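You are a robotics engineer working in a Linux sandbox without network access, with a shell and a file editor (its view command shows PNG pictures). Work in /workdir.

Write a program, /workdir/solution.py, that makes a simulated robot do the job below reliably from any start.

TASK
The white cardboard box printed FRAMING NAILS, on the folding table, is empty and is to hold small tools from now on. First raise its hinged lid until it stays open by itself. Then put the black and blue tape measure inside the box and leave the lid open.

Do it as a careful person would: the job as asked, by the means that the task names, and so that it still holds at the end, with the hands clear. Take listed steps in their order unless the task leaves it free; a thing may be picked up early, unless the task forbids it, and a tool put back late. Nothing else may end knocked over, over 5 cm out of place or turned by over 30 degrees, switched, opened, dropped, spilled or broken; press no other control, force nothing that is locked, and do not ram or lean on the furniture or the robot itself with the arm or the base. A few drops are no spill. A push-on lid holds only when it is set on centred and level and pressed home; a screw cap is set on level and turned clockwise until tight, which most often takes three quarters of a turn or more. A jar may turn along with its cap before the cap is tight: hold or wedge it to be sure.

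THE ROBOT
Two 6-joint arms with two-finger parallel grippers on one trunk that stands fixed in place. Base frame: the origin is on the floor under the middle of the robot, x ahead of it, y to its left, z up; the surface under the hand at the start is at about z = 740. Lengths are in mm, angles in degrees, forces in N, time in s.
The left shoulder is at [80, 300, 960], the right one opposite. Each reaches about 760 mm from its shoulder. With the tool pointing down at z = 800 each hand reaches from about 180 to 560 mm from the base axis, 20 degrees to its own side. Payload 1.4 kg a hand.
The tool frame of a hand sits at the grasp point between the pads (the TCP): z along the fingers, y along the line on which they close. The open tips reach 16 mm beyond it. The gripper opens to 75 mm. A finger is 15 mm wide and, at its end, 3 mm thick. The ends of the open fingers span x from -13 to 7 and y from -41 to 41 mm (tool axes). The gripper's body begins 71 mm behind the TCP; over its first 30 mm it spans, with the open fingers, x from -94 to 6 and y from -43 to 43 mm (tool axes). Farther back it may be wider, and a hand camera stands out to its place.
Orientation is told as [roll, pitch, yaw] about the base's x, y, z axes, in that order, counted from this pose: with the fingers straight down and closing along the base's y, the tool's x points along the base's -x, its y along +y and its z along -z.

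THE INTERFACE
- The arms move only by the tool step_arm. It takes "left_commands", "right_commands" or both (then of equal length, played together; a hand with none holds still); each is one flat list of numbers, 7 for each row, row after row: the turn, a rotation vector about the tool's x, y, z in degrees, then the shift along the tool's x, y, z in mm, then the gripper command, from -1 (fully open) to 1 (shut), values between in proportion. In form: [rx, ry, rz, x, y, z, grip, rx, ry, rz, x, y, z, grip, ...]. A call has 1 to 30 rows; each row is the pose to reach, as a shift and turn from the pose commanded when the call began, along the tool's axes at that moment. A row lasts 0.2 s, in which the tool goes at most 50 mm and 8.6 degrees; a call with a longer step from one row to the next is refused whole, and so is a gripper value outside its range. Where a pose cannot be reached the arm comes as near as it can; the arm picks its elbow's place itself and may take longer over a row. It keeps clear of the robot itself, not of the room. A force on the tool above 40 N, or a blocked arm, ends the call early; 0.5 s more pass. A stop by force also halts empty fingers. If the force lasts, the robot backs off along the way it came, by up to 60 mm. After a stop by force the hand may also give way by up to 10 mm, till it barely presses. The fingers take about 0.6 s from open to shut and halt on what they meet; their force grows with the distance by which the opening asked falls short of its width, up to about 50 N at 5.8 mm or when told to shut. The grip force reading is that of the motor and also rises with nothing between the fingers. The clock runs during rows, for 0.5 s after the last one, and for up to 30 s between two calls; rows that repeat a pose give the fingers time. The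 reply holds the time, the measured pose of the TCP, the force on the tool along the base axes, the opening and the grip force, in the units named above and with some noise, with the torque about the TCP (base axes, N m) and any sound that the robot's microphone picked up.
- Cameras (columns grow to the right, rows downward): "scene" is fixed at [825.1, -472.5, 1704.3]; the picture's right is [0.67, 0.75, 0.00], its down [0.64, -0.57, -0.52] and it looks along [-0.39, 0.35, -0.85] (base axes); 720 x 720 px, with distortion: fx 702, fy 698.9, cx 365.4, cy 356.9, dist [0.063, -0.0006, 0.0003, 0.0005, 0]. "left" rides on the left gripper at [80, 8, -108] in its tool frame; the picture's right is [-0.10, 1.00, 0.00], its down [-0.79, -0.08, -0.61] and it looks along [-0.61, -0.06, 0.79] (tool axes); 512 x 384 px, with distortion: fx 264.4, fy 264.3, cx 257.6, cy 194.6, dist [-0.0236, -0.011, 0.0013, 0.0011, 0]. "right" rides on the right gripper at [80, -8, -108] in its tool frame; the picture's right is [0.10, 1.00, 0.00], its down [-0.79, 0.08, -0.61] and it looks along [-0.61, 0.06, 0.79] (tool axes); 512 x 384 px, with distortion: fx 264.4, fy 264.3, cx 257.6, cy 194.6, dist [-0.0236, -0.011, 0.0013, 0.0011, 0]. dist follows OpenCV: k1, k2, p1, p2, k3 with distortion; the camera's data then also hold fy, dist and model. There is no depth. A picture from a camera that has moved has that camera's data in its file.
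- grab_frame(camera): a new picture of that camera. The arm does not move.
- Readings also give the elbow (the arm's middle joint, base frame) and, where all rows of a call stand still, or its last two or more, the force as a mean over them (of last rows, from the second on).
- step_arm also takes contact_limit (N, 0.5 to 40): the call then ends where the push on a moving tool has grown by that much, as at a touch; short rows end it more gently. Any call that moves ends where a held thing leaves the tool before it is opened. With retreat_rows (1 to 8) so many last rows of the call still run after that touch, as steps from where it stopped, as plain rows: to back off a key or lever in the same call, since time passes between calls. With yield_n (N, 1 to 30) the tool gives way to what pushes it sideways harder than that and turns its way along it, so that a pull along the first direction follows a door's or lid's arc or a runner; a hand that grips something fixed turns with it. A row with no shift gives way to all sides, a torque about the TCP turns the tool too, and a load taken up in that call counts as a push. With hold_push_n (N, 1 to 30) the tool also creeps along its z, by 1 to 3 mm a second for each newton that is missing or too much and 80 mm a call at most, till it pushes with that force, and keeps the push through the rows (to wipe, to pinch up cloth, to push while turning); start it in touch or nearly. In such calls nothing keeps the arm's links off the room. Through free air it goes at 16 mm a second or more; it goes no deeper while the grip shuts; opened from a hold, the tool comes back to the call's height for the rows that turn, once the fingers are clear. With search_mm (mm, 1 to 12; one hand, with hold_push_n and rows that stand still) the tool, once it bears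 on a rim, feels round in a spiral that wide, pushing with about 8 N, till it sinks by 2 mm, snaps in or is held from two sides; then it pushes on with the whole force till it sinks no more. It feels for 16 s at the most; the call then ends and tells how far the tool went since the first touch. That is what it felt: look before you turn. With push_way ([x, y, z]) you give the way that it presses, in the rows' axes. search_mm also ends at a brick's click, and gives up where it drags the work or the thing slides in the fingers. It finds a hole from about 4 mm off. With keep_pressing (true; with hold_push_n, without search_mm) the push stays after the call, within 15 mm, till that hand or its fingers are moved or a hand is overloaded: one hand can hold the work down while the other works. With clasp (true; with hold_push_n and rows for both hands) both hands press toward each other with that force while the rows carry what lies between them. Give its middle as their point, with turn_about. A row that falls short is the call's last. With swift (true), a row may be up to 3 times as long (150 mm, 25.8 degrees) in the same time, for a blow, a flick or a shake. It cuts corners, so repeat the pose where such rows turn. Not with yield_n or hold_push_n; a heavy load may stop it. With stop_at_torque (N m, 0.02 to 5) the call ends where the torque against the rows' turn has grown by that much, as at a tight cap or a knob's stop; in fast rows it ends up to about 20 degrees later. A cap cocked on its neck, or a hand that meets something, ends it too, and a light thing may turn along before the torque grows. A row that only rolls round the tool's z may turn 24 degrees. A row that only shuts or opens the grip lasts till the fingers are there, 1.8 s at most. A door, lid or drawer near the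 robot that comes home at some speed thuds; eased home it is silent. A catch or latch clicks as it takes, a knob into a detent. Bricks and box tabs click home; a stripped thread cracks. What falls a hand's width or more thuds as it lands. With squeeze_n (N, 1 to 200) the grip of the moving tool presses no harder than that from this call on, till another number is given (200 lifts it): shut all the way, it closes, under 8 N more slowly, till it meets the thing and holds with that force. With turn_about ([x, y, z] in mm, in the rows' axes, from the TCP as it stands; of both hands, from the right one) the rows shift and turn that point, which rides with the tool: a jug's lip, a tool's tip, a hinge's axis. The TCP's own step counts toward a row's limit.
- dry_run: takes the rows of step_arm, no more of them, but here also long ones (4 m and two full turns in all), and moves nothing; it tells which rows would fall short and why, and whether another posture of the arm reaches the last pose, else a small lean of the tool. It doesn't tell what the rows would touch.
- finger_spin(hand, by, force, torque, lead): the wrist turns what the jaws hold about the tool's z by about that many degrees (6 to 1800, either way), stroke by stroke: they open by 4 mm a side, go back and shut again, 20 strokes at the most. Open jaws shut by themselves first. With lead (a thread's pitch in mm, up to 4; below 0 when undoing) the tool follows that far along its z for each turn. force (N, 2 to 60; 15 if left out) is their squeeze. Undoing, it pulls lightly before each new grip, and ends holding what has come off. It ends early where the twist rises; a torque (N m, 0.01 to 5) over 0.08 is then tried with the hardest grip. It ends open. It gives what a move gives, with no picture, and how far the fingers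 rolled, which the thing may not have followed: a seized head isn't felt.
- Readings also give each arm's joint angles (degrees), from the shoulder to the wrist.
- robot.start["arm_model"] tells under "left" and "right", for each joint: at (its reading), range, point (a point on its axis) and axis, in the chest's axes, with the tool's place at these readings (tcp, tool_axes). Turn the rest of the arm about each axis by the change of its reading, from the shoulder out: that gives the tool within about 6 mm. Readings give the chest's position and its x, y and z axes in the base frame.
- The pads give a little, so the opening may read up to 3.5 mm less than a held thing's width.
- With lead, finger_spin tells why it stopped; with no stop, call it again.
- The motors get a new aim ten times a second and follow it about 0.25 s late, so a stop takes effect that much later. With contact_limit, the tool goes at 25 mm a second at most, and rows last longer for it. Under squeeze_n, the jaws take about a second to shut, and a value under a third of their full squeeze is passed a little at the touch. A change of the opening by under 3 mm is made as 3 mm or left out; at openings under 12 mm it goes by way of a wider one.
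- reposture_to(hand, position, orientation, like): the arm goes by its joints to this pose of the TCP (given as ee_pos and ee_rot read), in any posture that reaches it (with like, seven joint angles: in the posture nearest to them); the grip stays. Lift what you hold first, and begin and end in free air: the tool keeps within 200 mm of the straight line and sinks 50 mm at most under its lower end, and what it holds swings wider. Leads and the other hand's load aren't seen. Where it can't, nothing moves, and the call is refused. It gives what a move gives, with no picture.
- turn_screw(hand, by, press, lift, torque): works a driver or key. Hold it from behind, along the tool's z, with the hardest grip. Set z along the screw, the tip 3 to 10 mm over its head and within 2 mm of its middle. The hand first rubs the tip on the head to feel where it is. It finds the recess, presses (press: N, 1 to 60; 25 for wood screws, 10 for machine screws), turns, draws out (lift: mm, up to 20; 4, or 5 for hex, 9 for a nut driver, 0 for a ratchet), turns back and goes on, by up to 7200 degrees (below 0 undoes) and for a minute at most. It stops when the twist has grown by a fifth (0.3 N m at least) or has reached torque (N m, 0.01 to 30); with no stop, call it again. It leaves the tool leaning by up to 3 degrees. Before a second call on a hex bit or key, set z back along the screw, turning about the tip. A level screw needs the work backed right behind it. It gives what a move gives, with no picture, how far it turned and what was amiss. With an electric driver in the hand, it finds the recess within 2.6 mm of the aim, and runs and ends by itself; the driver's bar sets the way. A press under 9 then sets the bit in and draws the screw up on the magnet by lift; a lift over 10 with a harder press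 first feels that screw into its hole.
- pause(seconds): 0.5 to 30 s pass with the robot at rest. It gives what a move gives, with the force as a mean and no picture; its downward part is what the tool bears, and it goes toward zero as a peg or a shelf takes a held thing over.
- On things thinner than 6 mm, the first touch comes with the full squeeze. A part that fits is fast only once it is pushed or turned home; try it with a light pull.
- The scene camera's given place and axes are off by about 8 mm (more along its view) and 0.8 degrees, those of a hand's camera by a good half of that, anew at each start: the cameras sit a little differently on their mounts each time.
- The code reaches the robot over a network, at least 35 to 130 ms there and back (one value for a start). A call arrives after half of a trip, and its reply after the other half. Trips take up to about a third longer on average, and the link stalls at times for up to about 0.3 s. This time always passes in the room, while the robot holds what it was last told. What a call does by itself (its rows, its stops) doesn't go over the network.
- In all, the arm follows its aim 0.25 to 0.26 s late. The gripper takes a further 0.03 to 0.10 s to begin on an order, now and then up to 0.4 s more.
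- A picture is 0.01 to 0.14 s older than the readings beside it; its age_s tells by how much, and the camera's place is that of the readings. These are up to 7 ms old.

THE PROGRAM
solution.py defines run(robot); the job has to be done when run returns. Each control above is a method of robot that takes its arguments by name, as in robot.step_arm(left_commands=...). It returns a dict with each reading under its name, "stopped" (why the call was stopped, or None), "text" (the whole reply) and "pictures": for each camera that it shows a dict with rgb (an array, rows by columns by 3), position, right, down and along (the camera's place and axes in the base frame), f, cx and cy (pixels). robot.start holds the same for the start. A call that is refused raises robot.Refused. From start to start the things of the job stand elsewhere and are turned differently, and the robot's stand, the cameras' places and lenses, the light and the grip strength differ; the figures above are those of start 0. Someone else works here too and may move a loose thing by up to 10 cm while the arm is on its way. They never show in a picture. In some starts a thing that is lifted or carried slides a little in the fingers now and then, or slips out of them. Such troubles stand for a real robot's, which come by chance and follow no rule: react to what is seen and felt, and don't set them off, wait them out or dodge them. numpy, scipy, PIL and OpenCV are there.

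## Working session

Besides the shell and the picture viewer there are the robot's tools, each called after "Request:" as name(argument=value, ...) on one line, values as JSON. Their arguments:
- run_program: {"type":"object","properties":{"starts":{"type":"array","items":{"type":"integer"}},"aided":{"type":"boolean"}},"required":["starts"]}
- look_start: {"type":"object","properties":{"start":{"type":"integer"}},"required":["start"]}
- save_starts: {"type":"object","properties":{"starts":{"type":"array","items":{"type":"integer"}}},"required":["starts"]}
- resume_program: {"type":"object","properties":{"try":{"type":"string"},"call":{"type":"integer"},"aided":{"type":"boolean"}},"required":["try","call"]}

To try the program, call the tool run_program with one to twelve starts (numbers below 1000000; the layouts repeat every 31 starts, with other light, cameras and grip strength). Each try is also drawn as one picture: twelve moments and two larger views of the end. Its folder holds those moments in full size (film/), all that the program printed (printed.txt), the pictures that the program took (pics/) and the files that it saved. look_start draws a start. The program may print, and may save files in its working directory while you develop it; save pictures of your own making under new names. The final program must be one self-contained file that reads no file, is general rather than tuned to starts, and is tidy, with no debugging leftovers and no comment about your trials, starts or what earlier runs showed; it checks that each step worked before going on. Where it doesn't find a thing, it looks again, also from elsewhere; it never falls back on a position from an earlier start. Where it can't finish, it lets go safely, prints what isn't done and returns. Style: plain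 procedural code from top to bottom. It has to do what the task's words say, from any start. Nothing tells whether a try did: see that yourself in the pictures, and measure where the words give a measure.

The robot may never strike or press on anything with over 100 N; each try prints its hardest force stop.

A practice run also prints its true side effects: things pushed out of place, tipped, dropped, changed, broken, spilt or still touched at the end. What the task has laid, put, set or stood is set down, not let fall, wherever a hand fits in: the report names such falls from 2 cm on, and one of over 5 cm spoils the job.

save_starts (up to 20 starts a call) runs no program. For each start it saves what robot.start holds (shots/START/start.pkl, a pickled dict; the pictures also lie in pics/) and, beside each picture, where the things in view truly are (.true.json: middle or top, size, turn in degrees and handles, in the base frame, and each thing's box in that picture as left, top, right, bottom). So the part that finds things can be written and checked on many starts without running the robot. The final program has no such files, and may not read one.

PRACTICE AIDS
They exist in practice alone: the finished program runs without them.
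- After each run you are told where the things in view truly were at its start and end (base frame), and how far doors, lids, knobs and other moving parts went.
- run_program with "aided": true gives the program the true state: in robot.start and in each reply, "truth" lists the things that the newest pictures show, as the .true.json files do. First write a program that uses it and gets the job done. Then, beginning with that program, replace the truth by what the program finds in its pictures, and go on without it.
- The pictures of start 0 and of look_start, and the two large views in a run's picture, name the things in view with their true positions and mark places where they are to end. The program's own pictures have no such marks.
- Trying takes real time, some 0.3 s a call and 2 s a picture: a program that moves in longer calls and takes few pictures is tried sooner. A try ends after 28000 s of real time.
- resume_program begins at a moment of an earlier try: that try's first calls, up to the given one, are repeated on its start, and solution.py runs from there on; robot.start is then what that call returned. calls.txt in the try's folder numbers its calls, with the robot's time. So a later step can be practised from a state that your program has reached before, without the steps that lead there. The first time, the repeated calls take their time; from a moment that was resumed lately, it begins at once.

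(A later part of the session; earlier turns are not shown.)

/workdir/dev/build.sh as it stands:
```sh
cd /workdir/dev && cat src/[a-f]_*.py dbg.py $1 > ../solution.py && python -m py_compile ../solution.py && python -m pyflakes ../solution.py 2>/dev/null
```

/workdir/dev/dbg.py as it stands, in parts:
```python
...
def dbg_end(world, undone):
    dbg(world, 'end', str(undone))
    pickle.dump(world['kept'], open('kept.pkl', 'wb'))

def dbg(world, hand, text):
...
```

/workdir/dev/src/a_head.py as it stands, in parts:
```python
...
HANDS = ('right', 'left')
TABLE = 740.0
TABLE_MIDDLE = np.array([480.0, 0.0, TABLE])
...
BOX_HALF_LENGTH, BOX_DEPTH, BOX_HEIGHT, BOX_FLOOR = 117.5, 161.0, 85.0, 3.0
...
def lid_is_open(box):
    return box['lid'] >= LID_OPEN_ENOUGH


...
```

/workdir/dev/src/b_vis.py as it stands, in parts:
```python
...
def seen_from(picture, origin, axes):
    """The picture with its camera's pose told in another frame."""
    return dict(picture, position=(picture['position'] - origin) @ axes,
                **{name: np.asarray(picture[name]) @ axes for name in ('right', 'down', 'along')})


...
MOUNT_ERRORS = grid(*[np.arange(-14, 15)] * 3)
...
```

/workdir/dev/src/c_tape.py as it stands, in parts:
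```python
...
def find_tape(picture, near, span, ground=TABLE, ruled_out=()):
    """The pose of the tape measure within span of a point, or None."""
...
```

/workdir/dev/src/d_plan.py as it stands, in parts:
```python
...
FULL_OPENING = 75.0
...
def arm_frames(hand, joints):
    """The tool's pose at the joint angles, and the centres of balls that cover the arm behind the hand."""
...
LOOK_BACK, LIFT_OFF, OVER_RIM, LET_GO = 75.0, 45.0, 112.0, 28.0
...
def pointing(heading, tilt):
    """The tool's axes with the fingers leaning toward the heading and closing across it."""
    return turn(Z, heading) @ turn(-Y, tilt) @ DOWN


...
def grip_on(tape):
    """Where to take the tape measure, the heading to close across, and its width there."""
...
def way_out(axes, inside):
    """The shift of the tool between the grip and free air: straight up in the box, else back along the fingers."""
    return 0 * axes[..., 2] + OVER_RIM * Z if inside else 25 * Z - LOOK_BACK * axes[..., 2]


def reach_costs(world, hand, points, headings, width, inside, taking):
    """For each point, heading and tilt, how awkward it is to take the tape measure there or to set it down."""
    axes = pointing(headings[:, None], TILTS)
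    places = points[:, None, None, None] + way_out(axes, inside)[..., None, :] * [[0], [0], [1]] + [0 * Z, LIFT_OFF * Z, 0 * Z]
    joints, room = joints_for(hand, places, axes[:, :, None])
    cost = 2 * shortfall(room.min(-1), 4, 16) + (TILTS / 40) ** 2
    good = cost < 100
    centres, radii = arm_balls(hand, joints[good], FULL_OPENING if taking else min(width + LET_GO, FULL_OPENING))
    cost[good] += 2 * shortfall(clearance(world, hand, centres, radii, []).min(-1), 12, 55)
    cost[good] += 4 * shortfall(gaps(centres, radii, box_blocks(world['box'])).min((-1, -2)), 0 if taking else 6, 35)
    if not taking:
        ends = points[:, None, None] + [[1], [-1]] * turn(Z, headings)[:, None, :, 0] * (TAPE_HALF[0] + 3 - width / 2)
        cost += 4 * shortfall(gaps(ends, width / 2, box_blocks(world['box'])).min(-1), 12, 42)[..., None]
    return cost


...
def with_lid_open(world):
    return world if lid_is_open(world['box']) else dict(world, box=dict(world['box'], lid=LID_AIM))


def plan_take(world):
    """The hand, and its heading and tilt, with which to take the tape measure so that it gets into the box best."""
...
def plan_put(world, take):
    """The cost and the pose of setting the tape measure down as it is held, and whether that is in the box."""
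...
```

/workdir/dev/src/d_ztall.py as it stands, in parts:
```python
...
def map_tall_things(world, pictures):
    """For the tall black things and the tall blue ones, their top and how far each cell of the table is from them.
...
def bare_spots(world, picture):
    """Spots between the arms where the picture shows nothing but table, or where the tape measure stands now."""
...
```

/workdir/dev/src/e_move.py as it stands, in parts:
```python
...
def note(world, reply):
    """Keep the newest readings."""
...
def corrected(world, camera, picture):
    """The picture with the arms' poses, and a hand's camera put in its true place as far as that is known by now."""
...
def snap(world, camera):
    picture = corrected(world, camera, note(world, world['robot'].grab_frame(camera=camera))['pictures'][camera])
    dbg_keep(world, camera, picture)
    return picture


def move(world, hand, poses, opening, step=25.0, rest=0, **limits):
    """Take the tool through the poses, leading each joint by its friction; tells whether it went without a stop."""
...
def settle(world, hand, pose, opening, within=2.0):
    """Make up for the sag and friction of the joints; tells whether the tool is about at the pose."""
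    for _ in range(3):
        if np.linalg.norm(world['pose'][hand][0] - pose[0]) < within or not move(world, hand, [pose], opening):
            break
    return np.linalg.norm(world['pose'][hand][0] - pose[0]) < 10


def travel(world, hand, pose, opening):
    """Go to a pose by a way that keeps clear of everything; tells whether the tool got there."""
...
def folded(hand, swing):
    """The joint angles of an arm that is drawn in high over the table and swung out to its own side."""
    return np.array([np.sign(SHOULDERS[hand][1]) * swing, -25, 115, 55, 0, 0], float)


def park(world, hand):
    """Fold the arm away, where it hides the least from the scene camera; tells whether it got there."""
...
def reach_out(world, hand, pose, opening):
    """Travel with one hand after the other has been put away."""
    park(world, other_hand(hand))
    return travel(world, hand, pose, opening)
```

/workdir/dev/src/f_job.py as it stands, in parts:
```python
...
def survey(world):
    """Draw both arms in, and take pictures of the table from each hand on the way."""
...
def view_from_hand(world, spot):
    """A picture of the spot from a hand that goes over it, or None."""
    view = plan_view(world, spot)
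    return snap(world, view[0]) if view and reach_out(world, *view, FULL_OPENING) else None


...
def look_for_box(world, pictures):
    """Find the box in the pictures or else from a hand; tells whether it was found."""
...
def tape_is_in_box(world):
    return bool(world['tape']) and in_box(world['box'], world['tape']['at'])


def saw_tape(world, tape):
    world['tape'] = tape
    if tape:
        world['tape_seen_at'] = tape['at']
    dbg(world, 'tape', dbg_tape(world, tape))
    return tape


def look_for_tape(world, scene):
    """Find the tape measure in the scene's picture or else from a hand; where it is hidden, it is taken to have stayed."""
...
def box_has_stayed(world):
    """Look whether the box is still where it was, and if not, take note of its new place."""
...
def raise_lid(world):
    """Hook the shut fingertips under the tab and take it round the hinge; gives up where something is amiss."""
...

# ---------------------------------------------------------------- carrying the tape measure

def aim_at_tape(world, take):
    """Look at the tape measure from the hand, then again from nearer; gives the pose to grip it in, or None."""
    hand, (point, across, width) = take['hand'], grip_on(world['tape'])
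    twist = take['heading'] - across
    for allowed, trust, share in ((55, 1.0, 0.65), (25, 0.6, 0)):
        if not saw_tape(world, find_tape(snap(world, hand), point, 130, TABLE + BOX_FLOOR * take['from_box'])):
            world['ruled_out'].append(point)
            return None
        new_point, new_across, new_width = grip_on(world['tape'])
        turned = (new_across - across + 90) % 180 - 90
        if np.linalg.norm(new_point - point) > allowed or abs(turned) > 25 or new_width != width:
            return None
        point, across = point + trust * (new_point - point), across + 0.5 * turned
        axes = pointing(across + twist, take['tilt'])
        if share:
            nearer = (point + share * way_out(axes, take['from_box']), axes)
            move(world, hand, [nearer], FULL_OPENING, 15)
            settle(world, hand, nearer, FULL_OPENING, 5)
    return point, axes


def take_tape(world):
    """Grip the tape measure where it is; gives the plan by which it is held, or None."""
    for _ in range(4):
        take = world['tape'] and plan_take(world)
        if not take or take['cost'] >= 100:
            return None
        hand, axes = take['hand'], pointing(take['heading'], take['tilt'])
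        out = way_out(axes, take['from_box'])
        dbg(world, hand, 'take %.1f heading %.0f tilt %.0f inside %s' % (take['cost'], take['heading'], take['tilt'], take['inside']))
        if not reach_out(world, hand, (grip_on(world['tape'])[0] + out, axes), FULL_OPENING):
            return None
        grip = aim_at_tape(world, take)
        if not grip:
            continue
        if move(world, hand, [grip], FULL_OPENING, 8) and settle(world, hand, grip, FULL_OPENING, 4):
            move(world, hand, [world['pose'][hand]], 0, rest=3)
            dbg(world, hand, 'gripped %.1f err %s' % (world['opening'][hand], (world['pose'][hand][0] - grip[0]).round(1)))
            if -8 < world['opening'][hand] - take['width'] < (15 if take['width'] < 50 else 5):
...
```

```bash
cd /workdir/dev && cp -r src src_bak2 && python - <<'EOF'
import re
p='src/f_job.py'; s=open(p).read()
a=s.index("# ---------------------------------------------------------------- carrying the tape measure")
s=s[:a]+'''# ---------------------------------------------------------------- carrying the tape measure

def aim_at_tape(world, take):
    """Look at the tape measure from the hand, then again from nearer; gives the pose to grip it in, or None."""
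    hand, (point, across, width) = take['hand'], grip_on(world['tape'])
    twist, standing = take['heading'] - across, width < 50
    looks = ((55, 1.0, 0.65), (25, 0.6, 0)) if standing else ((55, 1.0, 0.65), (25, 1.0, 0.4), (15, 0.8, 0))
    for allowed, trust, share in looks:
        if not saw_tape(world, find_tape(snap(world, hand), point, 130, TABLE + BOX_FLOOR * take['from_box'])):
            world['ruled_out'].append(point)
            return None
        new_point, new_across, new_width = grip_on(world['tape'])
        turned = (new_across - across + 90) % 180 - 90
        if np.linalg.norm(new_point - point) > allowed or abs(turned) > 25 or new_width != width:
            return None
        point, across = point + trust * (new_point - point), across + (0.35 if standing else 0.7) * turned
        axes = pointing(across + twist, take['tilt'])
        if share:
            nearer = (point + share * way_out(axes, take['from_box']), axes)
            move(world, hand, [nearer], FULL_OPENING, 15)
            settle(world, hand, nearer, FULL_OPENING, 5)
    return point, axes


def take_tape(world):
    """Grip the tape measure where it is; gives the plan by which it is held, or None."""
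    for _ in range(4):
        take = world['tape'] and plan_take(world)
        if not take or take['cost'] >= 100:
            return None
        hand, axes = take['hand'], pointing(take['heading'], take['tilt'])
        out = way_out(axes, take['from_box'])
        dbg(world, hand, 'take %.1f heading %.0f tilt %.0f inside %s' % (take['cost'], take['heading'], take['tilt'], take['inside']))
        if not reach_out(world, hand, (grip_on(world['tape'])[0] + out, axes), FULL_OPENING):
            return None
        grip = aim_at_tape(world, take)
        if not grip:
            continue
        if move(world, hand, [grip], FULL_OPENING, 8) and settle(world, hand, grip, FULL_OPENING, 4):
            move(world, hand, [world['pose'][hand]], 0, rest=3)
            dbg(world, hand, 'gripped %.1f err %s' % (world['opening'][hand], (world['pose'][hand][0] - grip[0]).round(1)))
            if -8 < world['opening'][hand] - take['width'] < (15 if take['width'] < 50 else 5):
                world.update(holder=hand, tape=None, set_down=False)
                return take
            move(world, hand, [world['pose'][hand]], FULL_OPENING, rest=3)
        move(world, hand, [(grip[0] + out, grip[1])], FULL_OPENING, 15)
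    return None


def still_held(world):
    """Whether the tape measure is still between the fingers; if not, it has to be looked for below them."""
    hand = world['holder']
    if hand and world['reply']['stopped']:
        move(world, hand, [world['pose'][hand]], 0, rest=2)
    if hand and world['opening'][hand] < 15:
        dbg(world, hand, 'LOST')
        world.update(holder=None, tape_seen_at=world['pose'][hand][0], ruled_out=[])
    return bool(world['holder'])


def feel_down(world, hand, pose):
    """Lower the held tape measure till the tool no longer follows; tells how far above the pose that is."""
    move(world, hand, [(pose[0] + 15 * Z, pose[1])], 0, 8, contact_limit=14)
    lag = 0
    for _ in range(30):
        height = world['pose'][hand][0][2]
        if lag > 11 or height < pose[0][2] - 25 or not still_held(world):
            break
        move(world, hand, [(np.r_[pose[0][:2], height - 5], pose[1])], 0)
        sunk = height - world['pose'][hand][0][2]
        lag = lag + 5 - sunk if sunk < 2.5 else 0
        dbg(world, hand, 'down %.1f sunk %.1f fz %.1f' % (world['pose'][hand][0][2] - pose[0][2], sunk, world['reply'][hand + '_force'][2]))
    return world['pose'][hand][0][2] - pose[0][2]


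def let_go(world, take, inside):
    """Ease off from the tape measure that has been set down, open the fingers and draw back."""
    hand, opening = take['hand'], min(take['width'] + LET_GO, FULL_OPENING)
    position, axes = world['pose'][hand]
    move(world, hand, [(position + 7 * Z, axes)], 0)
    move(world, hand, [world['pose'][hand]], opening, rest=3)
    world.update(holder=None, set_down=True, tape_seen_at=position, ruled_out=[])
    dbg(world, hand, 'let go')
    move(world, hand, [(world['pose'][hand][0] + way_out(axes, inside), axes)], opening, 12)


def set_down(world, take, pose, inside):
    """Bring the tape measure over the pose and set it down there; tells whether that was done."""
    hand, out = take['hand'], (pose[0] + way_out(pose[1], inside), pose[1])
    if not (travel(world, hand, out, 0) and still_held(world) and box_has_stayed(world)):
        return False
    if not inside:
        move(world, hand, [(pose[0] + LIFT_OFF * Z, pose[1])], 0, 15)
    if still_held(world) and feel_down(world, hand, pose) < 35 and still_held(world):
        let_go(world, take, inside)
        return True
    move(world, hand, [out], 0, 15)
    return False


def carry_tape(world):
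    """Take the tape measure and set it down in the box, or on the way there, and look whether it is there."""
    take = take_tape(world)
    if not take:
        return
    hand, (position, axes) = take['hand'], world['pose'][take['hand']]
    cost, pose, inside = plan_put(world, take)
    lift = [(position + (OVER_RIM if take['from_box'] else LIFT_OFF) * Z, axes)]
    if not move(world, hand, lift, 0, 12) and still_held(world):
        move(world, hand, lift, 0, 6)
    for attempt in range(5):
        if not still_held(world):
            return
        if cost >= 100 or attempt >= 3:
            pose, inside = (position, axes), take['from_box']
        dbg(world, hand, 'put %.1f inside %s open %.1f' % (cost, inside, world['opening'][hand]))
        if set_down(world, take, pose, inside):
            spot = world['tape_seen_at'] - 12 * Z
            picture = view_from_hand(world, spot)
            tape = picture and find_tape(picture, spot, 70, TABLE + BOX_FLOOR * inside)
            saw_tape(world, tape and dict(tape, at=np.r_[spot[:2], tape['at'][2]]))
            return
        cost, pose, inside = plan_put(world, take)
    if still_held(world):
        feel_down(world, hand, (np.r_[world['pose'][hand][0][:2], position[2]], world['pose'][hand][1]))
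        let_go(world, take, True)


# ---------------------------------------------------------------- the job

def new_world(robot):
    """Everything that is known about the robot and the table, to begin with."""
    world = {'robot': robot, 'pose': {}, 'opening': {}, 'holder': None, 'set_down': False, 'box': None, 'tape': None,
             'tape_seen_at': TABLE_MIDDLE, 'ruled_out': [], 'tall': [],
             'lead': {hand: np.zeros(6) for hand in HANDS},
             'parked': {hand: arm_frames(hand, folded(hand, 45))[:2] for hand in HANDS},
             'finger_match': {hand: -(MOUNT_ERRORS ** 2).sum(1) / 5000 for hand in HANDS}}
    pictures = note(world, robot.start)['pictures']
    world['eye'] = np.asarray(pictures['scene']['position'], float)
    world['mount'] = {hand: seen_from(pictures[hand], *world['pose'][hand]) for hand in HANDS}
    return world


def take_stock(world, pictures):
    """Put both arms away and look at the table; gives what is still to be done, or None."""
    for hand in HANDS:
        park(world, hand)
    scene = snap(world, 'scene')
    if not look_for_box(world, [scene] + pictures):
        return 'the box was not found'
    if not tape_is_in_box(world):
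        look_for_tape(world, scene)
    if pictures:
        world['tall'] = map_tall_things(world, pictures + [scene])
    world['bare'] = bare_spots(world, scene)
    if not lid_is_open(world['box']):
        return 'the lid is not open' + ('' if tape_is_in_box(world) else ' and the tape measure is not in the box')
    if not tape_is_in_box(world):
        return 'the tape measure is not in the box' if world['tape'] else 'the tape measure was not found'
    return None if world['set_down'] else 'the tape measure fell into the box and was not set down'


def lid_would_hinder(world):
    """Whether the tape measure stands where the raised lid would keep the hands from it."""
    now = plan_take(world)
    return not now['inside'] and now['cost'] < plan_take(with_lid_open(world))['cost'] - 2


def run(robot):
    world = new_world(robot)
    pictures = [corrected(world, hand, robot.start['pictures'][hand]) for hand in HANDS]
    undone = take_stock(world, pictures + survey(world))
    for _ in range(12):
        if not undone or not world['box']:
            break
        if lid_is_open(world['box']) or (world['tape'] and not world['set_down'] and lid_would_hinder(world)):
            carry_tape(world)
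        else:
            raise_lid(world)
        undone = take_stock(world, [])
    dbg_end(world, undone)
    print(f'Not done: {undone}.' if undone else 'The lid is open and the tape measure is in the box.')
'''
open(p,'w').write(s)
p='src/d_plan.py'; s=open(p).read()
s=s.replace("0 if taking else 6, 35)","-6 if taking else 6, 35)")
open(p,'w').write(s)
EOF
sh build.sh; python t7.py 1 | tail -3
```

```text
standing [np.float64(0.94), np.float64(0.95), np.float64(0.97), np.float64(0.98)]
lying [np.float64(0.94), np.float64(0.96), np.float64(0.99), np.float64(1.0)]
in box [np.float64(0.56), np.float64(0.74), np.float64(0.89), np.float64(1.0)]
```

```bash
cd /workdir/dev && python - <<'EOF'
p='src/f_job.py'; s=open(p).read()
s=s.replace("""        if not undone or not world['box']:
            break
""","""        if not undone or undone.endswith('not found'):
            break
""")
open(p,'w').write(s)
EOF
sh build.sh
```

```text
(no output)
```

Request:
run_program(starts=[46,47,48,49,50,51,53,55,56,57,58,41], aided=true)

```text
start 46: the program ran to its end; ended at 107 s after 47 calls; force stops 0; side effects: none; picture: runs/012_start46/film.png
truly, at the start (base frame, mm): framing nail box lid middle [383.0, -260.0, 826.0], turned to -0.0 degrees (shut 0.0, open 125.0); tape measure middle [397.0, -94.0, 773.0], turned -79.0 degrees; framing nail box middle [383.0, -262.0, 782.0], turned -162.0 degrees; battery charger middle [375.0, 470.0, 779.0], turned 98.0 degrees; hammer middle [565.0, 120.0, 756.0], turned 94.0 degrees; battery pack middle [539.0, 503.0, 766.0], turned 110.0 degrees; blue water beaker middle [675.0, 140.0, 870.0], turned 90.0 degrees; ear defenders middle [690.0, 450.0, 781.0], turned 170.0 degrees; black tool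 case middle [615.0, -655.0, 832.0], turned 87.0 degrees
truly, at the end (base frame, mm): framing nail box lid middle [421.0, -377.0, 896.0], turned to 118.1 degrees (shut 0.0, open 125.0); tape measure middle [382.0, -281.0, 776.0], turned 104.0 degrees; battery charger middle [375.0, 470.0, 779.0], turned 98.0 degrees; battery pack middle [539.0, 503.0, 766.0], turned 110.0 degrees
truly, parts that move: framing nail box lid turns from 0 (shut) to 125 (open) degrees: -0 at the start, -0 to 118.1 on the way, 118.1 at the end; black tool case lid turns from 0 (shut) to 115 (open) degrees: -0 at the start, -0 to -0 on the way, -0 at the end
The lid is open and the tape measure is in the box.

start 47: the program ran to its end; ended at 574 s after 339 calls; force stops 0; side effects: none; picture: runs/012_start47/film.png
truly, at the start (base frame, mm): framing nail box lid middle [484.0, 139.0, 826.0], turned to -0.0 degrees (shut 0.0, open 125.0); tape measure middle [224.0, 311.0, 773.0], turned 93.0 degrees; framing nail box middle [484.0, 138.0, 782.0], turned -165.0 degrees; blue water beaker middle [343.0, 612.0, 870.0], turned 135.0 degrees; two-inch lag screw middle [621.0, 571.0, 831.0], turned 49.0 degrees; three-inch lag screw middle [620.0, 548.0, 750.0], turned 141.0 degrees; hammer middle [279.0, 520.0, 756.0], turned 139.0 degrees; short lag screw tub middle [651.0, 573.0, 856.0], turned 132.0 degrees; two-inch lag screw middle [649.0, 565.0, 831.0], turned -136.0 degrees; short lag screw tub lid middle [654.0, 576.0, 897.0], turned to -0.0 degrees (shut 0.0, open 115.0); long lag screw tub lid middle [653.0, 576.0, 816.0], turned to -0.0 degrees (shut 0.0, open 115.0); three-inch lag screw middle [648.0, 560.0, 750.0], turned -37.0 degrees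; long lag screw tub middle [651.0, 573.0, 775.0], turned 139.0 degrees; three-inch lag screw middle [661.0, 591.0, 750.0], turned -20.0 degrees; contractor bag box middle [774.0, 484.0, 800.0], turned 135.0 degrees
truly, at the end (base frame, mm): framing nail box lid middle [517.0, 19.0, 895.0], turned to 120.2 degrees (shut 0.0, open 125.0); tape measure middle [224.0, 311.0, 773.0], turned 93.0 degrees; framing nail box inside top [486.0, 137.0, 743.0], turned -165.0 degrees; blue water beaker middle [343.0, 612.0, 870.0], turned 135.0 degrees; hammer middle [279.0, 520.0, 756.0], turned 139.0 degrees; two-inch lag screw middle [621.0, 571.0, 831.0], turned 49.0 degrees; short lag screw tub lid middle [654.0, 576.0, 897.0], turned to -0.0 degrees (shut 0.0, open 115.0)
truly, parts that move: framing nail box lid turns from 0 (shut) to 125 (open) degrees: -0 at the start, -0 to 120.2 on the way, 120.2 at the end; short lag screw tub lid turns from 0 (shut) to 115 (open) degrees: -0 at the start, -0 to -0 on the way, -0 at the end; long lag screw tub lid turns from 0 (shut) to 115 (open) degrees: -0 at the start, -0 to -0 on the way, -0 at the end; black tool case lid turns from 0 (shut) to 115 (open) degrees: -0 at the start, -0 to -0 on the way, -0 at the end
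Not done: the tape measure is not in the box.

start 48: the program ran to its end; ended at 102 s after 45 calls; force stops 0; side effects: none; picture: runs/012_start48/film.png
truly, at the start (base frame, mm): framing nail box lid middle [465.0, -186.0, 826.0], turned to -0.0 degrees (shut 0.0, open 125.0); tape measure middle [439.0, 174.0, 773.0], turned -97.0 degrees; framing nail box middle [465.0, -184.0, 782.0], turned 13.0 degrees; hammer middle [565.0, 170.0, 756.0], turned 94.0 degrees; battery charger middle [375.0, 520.0, 779.0], turned 98.0 degrees; blue water beaker middle [675.0, 190.0, 870.0], turned 90.0 degrees; battery pack middle [539.0, 553.0, 766.0], turned 110.0 degrees; black tool case lid middle [618.0, -605.0, 933.0], turned to -0.0 degrees (shut 0.0, open 115.0); black tool case middle [615.0, -605.0, 832.0], turned 87.0 degrees; ear defenders middle [690.0, 500.0, 781.0], turned 170.0 degrees
truly, at the end (base frame, mm): framing nail box lid middle [437.0, -61.0, 895.0], turned to 119.7 degrees (shut 0.0, open 125.0); tape measure middle [452.0, -172.0, 776.0], turned -78.0 degrees; framing nail box inside top [466.0, -179.0, 743.0], turned 14.0 degrees; battery charger middle [375.0, 520.0, 779.0], turned 98.0 degrees; battery pack middle [539.0, 553.0, 766.0], turned 110.0 degrees; black tool case lid middle [618.0, -605.0, 933.0], turned to -0.0 degrees (shut 0.0, open 115.0)
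truly, parts that move: framing nail box lid turns from 0 (shut) to 125 (open) degrees: -0 at the start, -0 to 119.7 on the way, 119.7 at the end; black tool case lid turns from 0 (shut) to 115 (open) degrees: -0 at the start, -0 to -0 on the way, -0 at the end; short lag screw tub lid turns from 0 (shut) to 115 (open) degrees: -0 at the start, -0 to -0 on the way, -0 at the end; long lag screw tub lid turns from 0 (shut) to 115 (open) degrees: -0 at the start, -0 to -0 on the way, -0 at the end
The lid is open and the tape measure is in the box.

start 49: the program ran to its end; ended at 91 s after 43 calls; force stops 0; side effects: none; picture: runs/012_start49/film.png
truly, at the start (base frame, mm): framing nail box lid middle [383.0, -89.0, 826.0], turned to -0.0 degrees (shut 0.0, open 125.0); tape measure middle [372.0, 211.0, 773.0], turned -160.0 degrees; hammer middle [565.0, 270.0, 756.0], turned 94.0 degrees; framing nail box middle [382.0, -90.0, 782.0], turned 114.0 degrees; blue water beaker middle [675.0, 290.0, 870.0], turned 90.0 degrees; black tool case lid middle [618.0, -505.0, 933.0], turned to -0.0 degrees (shut 0.0, open 115.0); black tool case middle [615.0, -505.0, 832.0], turned 87.0 degrees; battery charger middle [375.0, 620.0, 779.0], turned 98.0 degrees; battery pack middle [539.0, 653.0, 766.0], turned 110.0 degrees; level rest block middle [750.0, -505.0, 784.0], turned 91.0 degrees
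truly, at the end (base frame, mm): framing nail box lid middle [265.0, -144.0, 896.0], turned to 118.5 degrees (shut 0.0, open 125.0); tape measure middle [373.0, -80.0, 776.0], turned 119.0 degrees; framing nail box inside top [375.0, -95.0, 743.0], turned 114.0 degrees; battery charger middle [375.0, 620.0, 779.0], turned 98.0 degrees; black tool case lid middle [618.0, -505.0, 933.0], turned to -0.0 degrees (shut 0.0, open 115.0); black tool case middle [615.0, -505.0, 832.0], turned 87.0 degrees; hammer middle [565.0, 270.0, 756.0], turned 94.0 degrees
truly, parts that move: framing nail box lid turns from 0 (shut) to 125 (open) degrees: -0 at the start, -0 to 118.5 on the way, 118.5 at the end; black tool case lid turns from 0 (shut) to 115 (open) degrees: -0 at the start, -0 to -0 on the way, -0 at the end
The lid is open and the tape measure is in the box.

start 50: the program ran to its end; ended at 224 s after 76 calls; force stops 0; side effects: none; picture: runs/012_start50/film.png
truly, at the start (base frame, mm): framing nail box lid middle [426.0, -101.0, 826.0], turned to -0.0 degrees (shut 0.0, open 125.0); tape measure middle [438.0, 155.0, 773.0], turned 29.0 degrees; hammer middle [565.0, 220.0, 756.0], turned 94.0 degrees; framing nail box middle [427.0, -100.0, 782.0], turned -22.0 degrees; blue water beaker middle [675.0, 240.0, 870.0], turned 90.0 degrees; battery charger middle [375.0, 570.0, 779.0], turned 98.0 degrees; black tool case lid middle [618.0, -555.0, 933.0], turned to -0.0 degrees (shut 0.0, open 115.0); black tool case middle [615.0, -555.0, 832.0], turned 87.0 degrees; battery pack middle [539.0, 603.0, 766.0], turned 110.0 degrees; ear defenders middle [690.0, 550.0, 781.0], turned 170.0 degrees; spirit level middle [750.0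, -550.0, 854.0], turned 91.0 degrees
truly, at the end (base frame, mm): framing nail box lid middle [474.0, 13.0, 896.0], turned to 119.3 degrees (shut 0.0, open 125.0); tape measure middle [438.0, 155.0, 773.0], turned 29.0 degrees; battery charger middle [375.0, 570.0, 779.0], turned 98.0 degrees; black tool case lid middle [618.0, -555.0, 933.0], turned to -0.0 degrees (shut 0.0, open 115.0); battery pack middle [539.0, 603.0, 766.0], turned 110.0 degrees; black tool case middle [615.0, -555.0, 832.0], turned 87.0 degrees
truly, parts that move: framing nail box lid turns from 0 (shut) to 125 (open) degrees: -0 at the start, -0 to 119.3 on the way, 119.3 at the end; black tool case lid turns from 0 (shut) to 115 (open) degrees: -0 at the start, -0 to -0 on the way, -0 at the end; short lag screw tub lid turns from 0 (shut) to 115 (open) degrees: -0 at the start, -0 to -0 on the way, -0 at the end; long lag screw tub lid turns from 0 (shut) to 115 (open) degrees: -0 at the start, -0 to -0 on the way, -0 at the end
Not done: the tape measure is not in the box.

start 51: the program ran to its end; ended at 104 s after 47 calls; force stops 0; side effects: none; picture: runs/012_start51/film.png
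truly, at the start (base frame, mm): framing nail box lid middle [537.0, -201.0, 826.0], turned to -0.0 degrees (shut 0.0, open 125.0); tape measure middle [455.0, 136.0, 773.0], turned 70.0 degrees; framing nail box middle [537.0, -199.0, 782.0], turned 0.0 degrees; hammer middle [565.0, 170.0, 756.0], turned 94.0 degrees; battery charger middle [375.0, 520.0, 779.0], turned 98.0 degrees; blue water beaker middle [675.0, 190.0, 870.0], turned 90.0 degrees; battery pack middle [539.0, 553.0, 766.0], turned 110.0 degrees; black tool case lid middle [618.0, -605.0, 933.0], turned to -0.0 degrees (shut 0.0, open 115.0); black tool case middle [615.0, -605.0, 832.0], turned 87.0 degrees; ear defenders middle [690.0, 500.0, 781.0], turned 170.0 degrees
truly, at the end (base frame, mm): framing nail box lid middle [538.0, -76.0, 897.0], turned to 117.6 degrees (shut 0.0, open 125.0); tape measure middle [520.0, -199.0, 776.0], turned 89.0 degrees; framing nail box middle [539.0, -195.0, 782.0], turned 1.0 degrees; battery charger middle [375.0, 520.0, 779.0], turned 98.0 degrees; two-inch lag screw middle [840.0, -92.0, 831.0], turned 2.0 degrees; battery pack middle [539.0, 553.0, 766.0], turned 110.0 degrees; two-inch lag screw middle [843.0, -35.0, 831.0], turned 4.0 degrees; blue water beaker middle [675.0, 190.0, 870.0], turned 90.0 degrees; short lag screw tub lid middle [869.0, -55.0, 897.0], turned to -0.0 degrees (shut 0.0, open 115.0); three-inch lag screw middle [826.0, -51.0, 750.0], turned 96.0 degrees; short lag screw tub middle [865.0, -55.0, 856.0], turned 87.0 degrees; two-inch lag screw middle [859.0, -59.0, 831.0], turned 179.0 degrees; long lag screw tub lid middle [869.0, -55.0, 816.0], turned to -0.0 degrees (shut 0.0, open 115.0)
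truly, parts that move: framing nail box lid turns from 0 (shut) to 125 (open) degrees: -0 at the start, -0 to 117.6 on the way, 117.6 at the end; black tool case lid turns from 0 (shut) to 115 (open) degrees: -0 at the start, -0 to -0 on the way, -0 at the end; short lag screw tub lid turns from 0 (shut) to 115 (open) degrees: -0 at the start, -0 to -0 on the way, -0 at the end; long lag screw tub lid turns from 0 (shut) to 115 (open) degrees: -0 at the start, -0 to -0 on the way, -0 at the end
The lid is open and the tape measure is in the box.

start 53: the program ran to its end; ended at 95 s after 47 calls; force stops 0; side effects: none; picture: runs/012_start53/film.png
truly, at the start (base frame, mm): framing nail box lid middle [482.0, 149.0, 826.0], turned to -0.0 degrees (shut 0.0, open 125.0); tape measure middle [232.0, 232.0, 773.0], turned 72.0 degrees; framing nail box middle [482.0, 147.0, 782.0], turned 172.0 degrees; blue water beaker middle [378.0, 576.0, 870.0], turned 135.0 degrees; hammer middle [315.0, 484.0, 756.0], turned 139.0 degrees; two-inch lag screw middle [656.0, 536.0, 831.0], turned 49.0 degrees; two-inch lag screw middle [694.0, 494.0, 831.0], turned 47.0 degrees; three-inch lag screw middle [655.0, 513.0, 750.0], turned 141.0 degrees; short lag screw tub middle [686.0, 537.0, 856.0], turned 132.0 degrees; two-inch lag screw middle [684.0, 530.0, 831.0], turned -136.0 degrees; short lag screw tub lid middle [689.0, 540.0, 897.0], turned to -0.0 degrees (shut 0.0, open 115.0); long lag screw tub lid middle [689.0, 541.0, 816.0], turned to -0.0 degrees (shut 0.0, open 115.0); three-inch lag screw middle [683.0, 524.0, 750.0], turned -37.0 degrees; long lag screw tub middle [686.0, 537.0, 775.0], turned 139.0 degrees; three-inch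 lag screw middle [696.0, 555.0, 750.0], turned -20.0 degrees; contractor bag box middle [810.0, 449.0, 800.0], turned 135.0 degrees
truly, at the end (base frame, mm): framing nail box lid middle [465.0, 28.0, 896.0], turned to 118.7 degrees (shut 0.0, open 125.0); tape measure middle [439.0, 177.0, 776.0], turned -16.0 degrees; framing nail box inside top [482.0, 147.0, 743.0], turned 172.0 degrees; framing nail box middle [482.0, 147.0, 782.0], turned 172.0 degrees; blue water beaker middle [378.0, 576.0, 870.0], turned 135.0 degrees; two-inch lag screw middle [694.0, 494.0, 831.0], turned 47.0 degrees; two-inch lag screw middle [656.0, 536.0, 831.0], turned 49.0 degrees; three-inch lag screw middle [655.0, 513.0, 750.0], turned 141.0 degrees
truly, parts that move: framing nail box lid turns from 0 (shut) to 125 (open) degrees: -0 at the start, -0 to 118.7 on the way, 118.7 at the end; short lag screw tub lid turns from 0 (shut) to 115 (open) degrees: -0 at the start, -0 to -0 on the way, -0 at the end; long lag screw tub lid turns from 0 (shut) to 115 (open) degrees: -0 at the start, -0 to -0 on the way, -0 at the end; black tool case lid turns from 0 (shut) to 115 (open) degrees: -0 at the start, -0 to -0 on the way, -0 at the end
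The lid is open and the tape measure is in the box.

start 55: the program ran to its end; ended at 99 s after 47 calls; force stops 0; side effects: none; picture: runs/012_start55/film.png
truly, at the start (base frame, mm): framing nail box lid middle [601.0, -163.0, 826.0], turned to -0.0 degrees (shut 0.0, open 125.0); tape measure middle [432.0, 16.0, 773.0], turned -11.0 degrees; hammer middle [565.0, 170.0, 756.0], turned 94.0 degrees; battery charger middle [375.0, 520.0, 779.0], turned 98.0 degrees; framing nail box middle [602.0, -164.0, 782.0], turned -139.0 degrees; blue water beaker middle [675.0, 190.0, 870.0], turned 90.0 degrees; battery pack middle [539.0, 553.0, 766.0], turned 110.0 degrees; black tool case lid middle [618.0, -605.0, 933.0], turned to -0.0 degrees (shut 0.0, open 115.0); black tool case middle [615.0, -605.0, 832.0], turned 87.0 degrees; ear defenders middle [690.0, 500.0, 781.0], turned 170.0 degrees
truly, at the end (base frame, mm): framing nail box lid middle [683.0, -257.0, 896.0], turned to 118.7 degrees (shut 0.0, open 125.0); tape measure middle [552.0, -187.0, 776.0], turned -42.0 degrees; framing nail box inside top [605.0, -166.0, 743.0], turned -139.0 degrees; battery charger middle [375.0, 520.0, 779.0], turned 98.0 degrees; black tool case lid middle [618.0, -605.0, 933.0], turned to -0.0 degrees (shut 0.0, open 115.0); battery pack middle [539.0, 553.0, 766.0], turned 110.0 degrees; black tool case middle [615.0, -605.0, 832.0], turned 87.0 degrees
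truly, parts that move: framing nail box lid turns from 0 (shut) to 125 (open) degrees: -0 at the start, -0 to 118.7 on the way, 118.7 at the end; black tool case lid turns from 0 (shut) to 115 (open) degrees: -0 at the start, -0 to -0 on the way, -0 at the end; short lag screw tub lid turns from 0 (shut) to 115 (open) degrees: -0 at the start, -0 to -0 on the way, -0 at the end; long lag screw tub lid turns from 0 (shut) to 115 (open) degrees: -0 at the start, -0 to -0 on the way, -0 at the end
The lid is open and the tape measure is in the box.

start 56: the program ran to its end; ended at 99 s after 47 calls; force stops 0; side effects: none; picture: runs/012_start56/film.png
truly, at the start (base frame, mm): framing nail box lid middle [503.0, -184.0, 826.0], turned to -0.0 degrees (shut 0.0, open 125.0); tape measure middle [305.0, 9.0, 773.0], turned 22.0 degrees; framing nail box middle [503.0, -182.0, 782.0], turned -15.0 degrees; hammer middle [565.0, 170.0, 756.0], turned 94.0 degrees; battery charger middle [375.0, 520.0, 779.0], turned 98.0 degrees; blue water beaker middle [675.0, 190.0, 870.0], turned 90.0 degrees; battery pack middle [539.0, 553.0, 766.0], turned 110.0 degrees; black tool case lid middle [618.0, -605.0, 933.0], turned to -0.0 degrees (shut 0.0, open 115.0); black tool case middle [615.0, -605.0, 832.0], turned 87.0 degrees; ear defenders middle [690.0, 500.0, 781.0], turned 170.0 degrees
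truly, at the end (base frame, mm): framing nail box lid middle [536.0, -63.0, 895.0], turned to 119.8 degrees (shut 0.0, open 125.0); tape measure middle [504.0, -216.0, 776.0], turned 74.0 degrees; framing nail box inside top [505.0, -180.0, 743.0], turned -15.0 degrees; framing nail box middle [505.0, -180.0, 782.0], turned -15.0 degrees; battery charger middle [375.0, 520.0, 779.0], turned 98.0 degrees; two-inch lag screw middle [840.0, -92.0, 831.0], turned 2.0 degrees; blue water beaker middle [675.0, 190.0, 870.0], turned 90.0 degrees; battery pack middle [539.0, 553.0, 766.0], turned 110.0 degrees; short lag screw tub lid middle [869.0, -55.0, 897.0], turned to -0.0 degrees (shut 0.0, open 115.0); short lag screw tub middle [865.0, -55.0, 856.0], turned 87.0 degrees; long lag screw tub lid middle [869.0, -55.0, 816.0], turned to -0.0 degrees (shut 0.0, open 115.0)
truly, parts that move: framing nail box lid turns from 0 (shut) to 125 (open) degrees: -0 at the start, -0 to 119.8 on the way, 119.8 at the end; black tool case lid turns from 0 (shut) to 115 (open) degrees: -0 at the start, -0 to -0 on the way, -0 at the end; short lag screw tub lid turns from 0 (shut) to 115 (open) degrees: -0 at the start, -0 to -0 on the way, -0 at the end; long lag screw tub lid turns from 0 (shut) to 115 (open) degrees: -0 at the start, -0 to -0 on the way, -0 at the end
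The lid is open and the tape measure is in the box.

start 57: the program ran to its end; ended at 135 s after 63 calls; force stops 0; side effects: none; picture: runs/012_start57/film.png
truly, at the start (base frame, mm): framing nail box lid middle [432.0, -192.0, 826.0], turned to -0.0 degrees (shut 0.0, open 125.0); tape measure middle [416.0, 153.0, 773.0], turned -12.0 degrees; framing nail box middle [431.0, -193.0, 782.0], turned 124.0 degrees; hammer middle [565.0, 170.0, 756.0], turned 94.0 degrees; battery charger middle [375.0, 520.0, 779.0], turned 98.0 degrees; blue water beaker middle [675.0, 190.0, 870.0], turned 90.0 degrees; battery pack middle [539.0, 553.0, 766.0], turned 110.0 degrees; black tool case lid middle [618.0, -605.0, 933.0], turned to -0.0 degrees (shut 0.0, open 115.0); black tool case middle [615.0, -605.0, 832.0], turned 87.0 degrees; ear defenders middle [690.0, 500.0, 781.0], turned 170.0 degrees
truly, at the end (base frame, mm): framing nail box lid middle [326.0, -266.0, 895.0], turned to 120.0 degrees (shut 0.0, open 125.0); tape measure middle [406.0, -171.0, 759.0], turned -59.0 degrees; framing nail box inside top [427.0, -198.0, 743.0], turned 124.0 degrees; black tool case lid middle [618.0, -605.0, 933.0], turned to -0.0 degrees (shut 0.0, open 115.0); framing nail box middle [427.0, -198.0, 782.0], turned 124.0 degrees
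truly, parts that move: framing nail box lid turns from 0 (shut) to 125 (open) degrees: -0 at the start, -0 to 120 on the way, 120 at the end; black tool case lid turns from 0 (shut) to 115 (open) degrees: -0 at the start, -0 to -0 on the way, -0 at the end; short lag screw tub lid turns from 0 (shut) to 115 (open) degrees: -0 at the start, -0 to -0 on the way, -0 at the end; long lag screw tub lid turns from 0 (shut) to 115 (open) degrees: -0 at the start, -0 to -0 on the way, -0 at the end
The lid is open and the tape measure is in the box.

start 58: the program ran to its end; ended at 101 s after 44 calls; force stops 0; side effects: none; picture: runs/012_start58/film.png
truly, at the start (base frame, mm): framing nail box lid middle [469.0, -199.0, 826.0], turned to -0.0 degrees (shut 0.0, open 125.0); tape measure middle [260.0, -3.0, 773.0], turned -55.0 degrees; framing nail box middle [470.0, -200.0, 782.0], turned -155.0 degrees; hammer middle [515.0, 120.0, 756.0], turned 94.0 degrees; battery charger middle [325.0, 470.0, 779.0], turned 98.0 degrees; battery pack middle [489.0, 503.0, 766.0], turned 110.0 degrees; blue water beaker middle [625.0, 140.0, 870.0], turned 90.0 degrees; ear defenders middle [640.0, 450.0, 781.0], turned 170.0 degrees; black tool case lid middle [568.0, -655.0, 933.0], turned to -0.0 degrees (shut 0.0, open 115.0); black tool case middle [565.0, -655.0, 832.0], turned 87.0 degrees; two-inch lag screw middle [790.0, -142.0, 831.0], turned 2.0 degrees; three-inch lag screw middle [776.0, -101.0, 750.0], turned 96.0 degrees; two-inch lag screw middle [793.0, -85.0, 831.0], turned 4.0 degrees
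truly, at the end (base frame, mm): framing nail box lid middle [522.0, -308.0, 896.0], turned to 118.0 degrees (shut 0.0, open 125.0); tape measure middle [456.0, -223.0, 776.0], turned 119.0 degrees; framing nail box inside top [471.0, -200.0, 743.0], turned -155.0 degrees; battery charger middle [325.0, 470.0, 779.0], turned 98.0 degrees; battery pack middle [489.0, 503.0, 766.0], turned 110.0 degrees; black tool case lid middle [568.0, -655.0, 933.0], turned to -0.0 degrees (shut 0.0, open 115.0); black tool case middle [565.0, -655.0, 832.0], turned 87.0 degrees
truly, parts that move: framing nail box lid turns from 0 (shut) to 125 (open) degrees: -0 at the start, -0 to 118 on the way, 118 at the end; black tool case lid turns from 0 (shut) to 115 (open) degrees: -0 at the start, -0 to -0 on the way, -0 at the end; short lag screw tub lid turns from 0 (shut) to 115 (open) degrees: -0 at the start, -0 to -0 on the way, -0 at the end; long lag screw tub lid turns from 0 (shut) to 115 (open) degrees: -0 at the start, -0 to -0 on the way, -0 at the end
The lid is open and the tape measure is in the box.

start 41: the program ran to its end; ended at 97 s after 45 calls; force stops 0; side effects: none; picture: runs/012_start41/film.png
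truly, at the start (base frame, mm): framing nail box lid middle [549.0, -123.0, 826.0], turned to -0.0 degrees (shut 0.0, open 125.0); tape measure middle [296.0, 138.0, 773.0], turned -53.0 degrees; hammer middle [515.0, 220.0, 756.0], turned 94.0 degrees; blue water beaker middle [625.0, 240.0, 870.0], turned 90.0 degrees; framing nail box middle [548.0, -122.0, 782.0], turned 32.0 degrees; battery charger middle [325.0, 570.0, 779.0], turned 98.0 degrees; black tool case lid middle [568.0, -555.0, 933.0], turned to -0.0 degrees (shut 0.0, open 115.0); black tool case middle [565.0, -555.0, 832.0], turned 87.0 degrees; battery pack middle [489.0, 603.0, 766.0], turned 110.0 degrees; ear defenders middle [640.0, 550.0, 781.0], turned 170.0 degrees; spirit level middle [700.0, -550.0, 854.0], turned 91.0 degrees; level rest block middle [700.0, -555.0, 784.0], turned 91.0 degrees
truly, at the end (base frame, mm): framing nail box lid middle [482.0, -12.0, 896.0], turned to 119.0 degrees (shut 0.0, open 125.0); tape measure middle [522.0, -142.0, 776.0], turned -135.0 degrees; framing nail box inside top [547.0, -114.0, 743.0], turned 32.0 degrees; battery charger middle [325.0, 570.0, 779.0], turned 98.0 degrees; black tool case lid middle [568.0, -555.0, 933.0], turned to -0.0 degrees (shut 0.0, open 115.0); battery pack middle [489.0, 603.0, 766.0], turned 110.0 degrees; black tool case middle [565.0, -555.0, 832.0], turned 87.0 degrees; hammer middle [515.0, 220.0, 756.0], turned 94.0 degrees
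truly, parts that move: framing nail box lid turns from 0 (shut) to 125 (open) degrees: -0 at the start, -0 to 119 on the way, 119 at the end; black tool case lid turns from 0 (shut) to 115 (open) degrees: -0 at the start, -0 to -0 on the way, -0 at the end; short lag screw tub lid turns from 0 (shut) to 115 (open) degrees: -0 at the start, -0 to -0 on the way, -0 at the end; long lag screw tub lid turns from 0 (shut) to 115 (open) degrees: -0 at the start, -0 to -0 on the way, -0 at the end
The lid is open and the tape measure is in the box.
```

```bash
cd /workdir; head -30 runs/012_start47/log.txt | cut -c1-220; echo ...; wc -l runs/012_start47/log.txt; echo; head -30 runs/012_start50/log.txt | cut -c1-220; echo; cat runs/012_start57/log.txt | cut -c1-200; grep -l "REFUSED\|NO WAY" runs/012*/log.txt
```

```text
  0.0 box err [-2. -7.] -1 lid 0 [84] | lid -0 shift [0. 0. 0.] 0 | tape [224.0, 311.0, 773.0] 93.0 1
  0.0 tape err [3. 0. 1.] 0 w30 score 0.75
  0.0 left lid plan 1.6 [ 0.6 39.  45.5 41.6  0.7]
  0.0 left lettering 67 off [-1.  7.  9.] skew 3.1
  0.0 stay err [-2. -7.] -1 lid 0 [84]
  0.0 stay err [-2. -7.] -1 lid 0 [84]
  0.0 box err [-3. -6.] -1 lid 120 [82. 22.] | lid 120 shift [ 1. -2.  0.] -1
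  0.0 tape err [ 2. -3.  1.] -1 w30 score 0.77
  0.0 left take 1.6 heading 272 tilt 8 inside True
  0.0 tape err [ 1. -9.  2.] 7 w30 score 0.75
  0.0 tape err [-3.  1. 12.] 2 w30 score 0.73
 63.5 left take 1.9 heading 274 tilt 8 inside True
 63.5 tape err [-11.  -1.   5.] -18 w30 score 0.60
 63.5 tape err [-3.  2. 15.] 0 w30 score 0.78
 74.0 left take 1.9 heading 273 tilt 8 inside True
 74.0 tape err [-3. -0. 15.] -2 w30 score 0.77
 74.0 tape err [-3.  1. 13.] -1 w30 score 0.80
 85.2 left take 1.9 heading 272 tilt 8 inside True
 85.2 tape err [-12.  -3.  -1.] -20 w30 score 0.65
 85.2 tape err [-4. -8.  0.] 0 w30 score 0.80
 85.2 box err [-3. -6.] -1 lid 120 [83. 22.]
 85.2 tape err [ 2. -4.  1.] -1 w30 score 0.78
 85.2 left take 1.6 heading 272 tilt 8 inside True
 85.2 tape err [-13.  -4.  -3.] -20 w30 score 0.72
 85.2 tape err [-3. -1. 10.] 2 w30 score 0.72
118.5 left take 1.9 heading 276 tilt 8 inside True
118.5 tape err [-15.  -9.  -2.] -28 w30 score 0.64
118.5 left take 2.4 heading 64 tilt 0 inside True
118.5 box err [-3. -6.] -1 lid 120 [83. 22.]
118.5 tape err [ 2. -4.  1.] -1 w30 score 0.77
...
132 runs/012_start47/log.txt

  0.0 box err [ 6. -1.] -0 lid 0 [84] | lid -0 shift [0. 0. 0.] 0 | tape [438.0, 155.0, 773.0] 29.0 1
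  0.0 tape err [ 5. -2.  1.] 6 w30 score 0.79
  0.0 right lid plan 1.6 [ 0.4 22.5 46.4 44.   0.9]
  0.0 right lettering 62 off [-5.  5.  1.] skew 1.8
  0.0 stay err [ 6. -1.] -0 lid 0 [84]
  0.0 stay err [ 6. -1.] -0 lid 0 [84]
  0.0 box err [8. 2.] -1 lid 118 [80. 35.] | lid 119 shift [-1. -1.  0.] 0
  0.0 tape err [ 5. -2.  1.] 6 w30 score 0.85
  0.0 left take 4.0 heading 34 tilt 15 inside True
  0.0 tape None
  0.0 box err [8. 3.] -1 lid 118 [78. 35.]
  0.0 tape err [ 5. -2.  1.] 6 w30 score 0.82
  0.0 left take 4.0 heading 35 tilt 15 inside True
  0.0 tape err [ -2. -13.  11.] -6 w30 score 0.57
  0.0 tape None
  0.0 box err [8. 3.] -1 lid 118 [78. 35.]
  0.0 tape err [ 5. -2.  1.] 6 w30 score 0.80
  0.0 left take 3.9 heading 34 tilt 15 inside True
  0.0 tape err [ -2. -13.  11.] -8 w30 score 0.58
  0.0 tape None
  0.0 box err [8. 3.] -1 lid 118 [79. 35.]
  0.0 tape err [ 4. -2.  1.] 6 w30 score 0.81
  0.0 left take 3.9 heading 35 tilt 15 inside True
  0.0 tape None
  0.0 box err [8. 3.] -1 lid 118 [79. 35.]
  0.0 tape err [ 4. -2.  1.] 6 w30 score 0.83
  0.0 left take 4.0 heading 35 tilt 15 inside True
  0.0 tape None
  0.0 box err [8. 3.] -1 lid 118 [78. 35.]
  0.0 tape err [ 5. -2.  1.] 6 w30 score 0.82

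  0.0 box err [-13.  11.] -0 lid 0 [84] | lid -0 shift [0. 0. 0.] 0 | tape [416.0, 153.0, 773.0] -12.0 1
  0.0 tape err [-10.   8.   1.] -4 w30 score 0.88
  0.0 left lid plan 3.2 [ 0.9 15.7 24.9 29.2  1.2]
  0.0 left lettering 81 off [12. -8.  1.] skew 5.6
  0.0 stay err [-13.  11.] -0 lid 0 [79]
  0.0 stay err [-13.  11.] -0 lid 0 [84]
  0.0 box err [-12.  12.] -0 lid 115 [120.  17.] | lid 120 shift [ 3. -7.  0.] 0
  0.0 tape err [-10.   6.   1.] 2 w30 score 0.85
  0.0 left take 2.5 heading -10 tilt 30 inside True
  0.0 tape err [-7.  4.  0.] 10 w30 score 0.83
  0.0 tape err [-11.   7.   7.] 15 w30 score 0.81
 68.5 left gripped 31.7 err [ 4.3 -1.3  1.9] | tape [416.0, 155.0, 774.0] -8.0 1
 71.1 left put 2.0 inside True open 31.7 | tape [404.0, 161.0, 806.0] -8.0 3
 74.4 left STOP stopped in row 9 (left hand): the held thing left the tool; the commanded pose is now the measured one | tape [497.0, 23.0, 756.0] 3.0 90
 76.7 left LOST
 76.7 box err [-12.  12.] -0 lid 115 [119.  17.]
 76.7 tape err [-12.   8.  -1.] 0 w68 score 1.06
 76.7 right take 4.4 heading 4 tilt 22 inside True
 76.7 tape err [ 0. -2. -0.] 0 w68 score 1.60
 76.7 tape err [ 1. -3.  1.] -3 w68 score 1.51
 76.7 tape err [ 0. -4.  2.] -2 w68 score 1.45
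103.4 right gripped 66.6 err [0.7 0.4 1.5] | tape [498.0, 22.0, 756.0] 3.0 90
105.8 right put 4.0 inside True open 66.6 | tape [489.0, 14.0, 779.0] 3.0 92
105.8 stay err [-13.  12.] -1 lid 111 [59. 15.] | tape [402.0, -172.0, 860.0] -59.0 89
117.2 right down 13.5 sunk 5.3 fz -2.2 | tape [406.0, -171.0, 764.0] -59.0 89
118.0 right down 9.6 sunk 3.9 fz 1.4 | tape [405.0, -171.0, 761.0] -59.0 89
118.9 right down 9.2 sunk 0.4 fz 3.2 | tape [406.0, -170.0, 761.0] -58.0 89
119.7 right down 9.0 sunk 0.2 fz 6.5
120.5 right down 8.9 sunk 0.1 fz 8.4
122.8 right let go | tape [406.0, -171.0, 759.0] -59.0 90
122.8 tape err [-1.  0.  2.] 1 w68 score 1.72
122.8 box err [-12.  12.] -0 lid 115 [114.  17.]
122.8 end None
```

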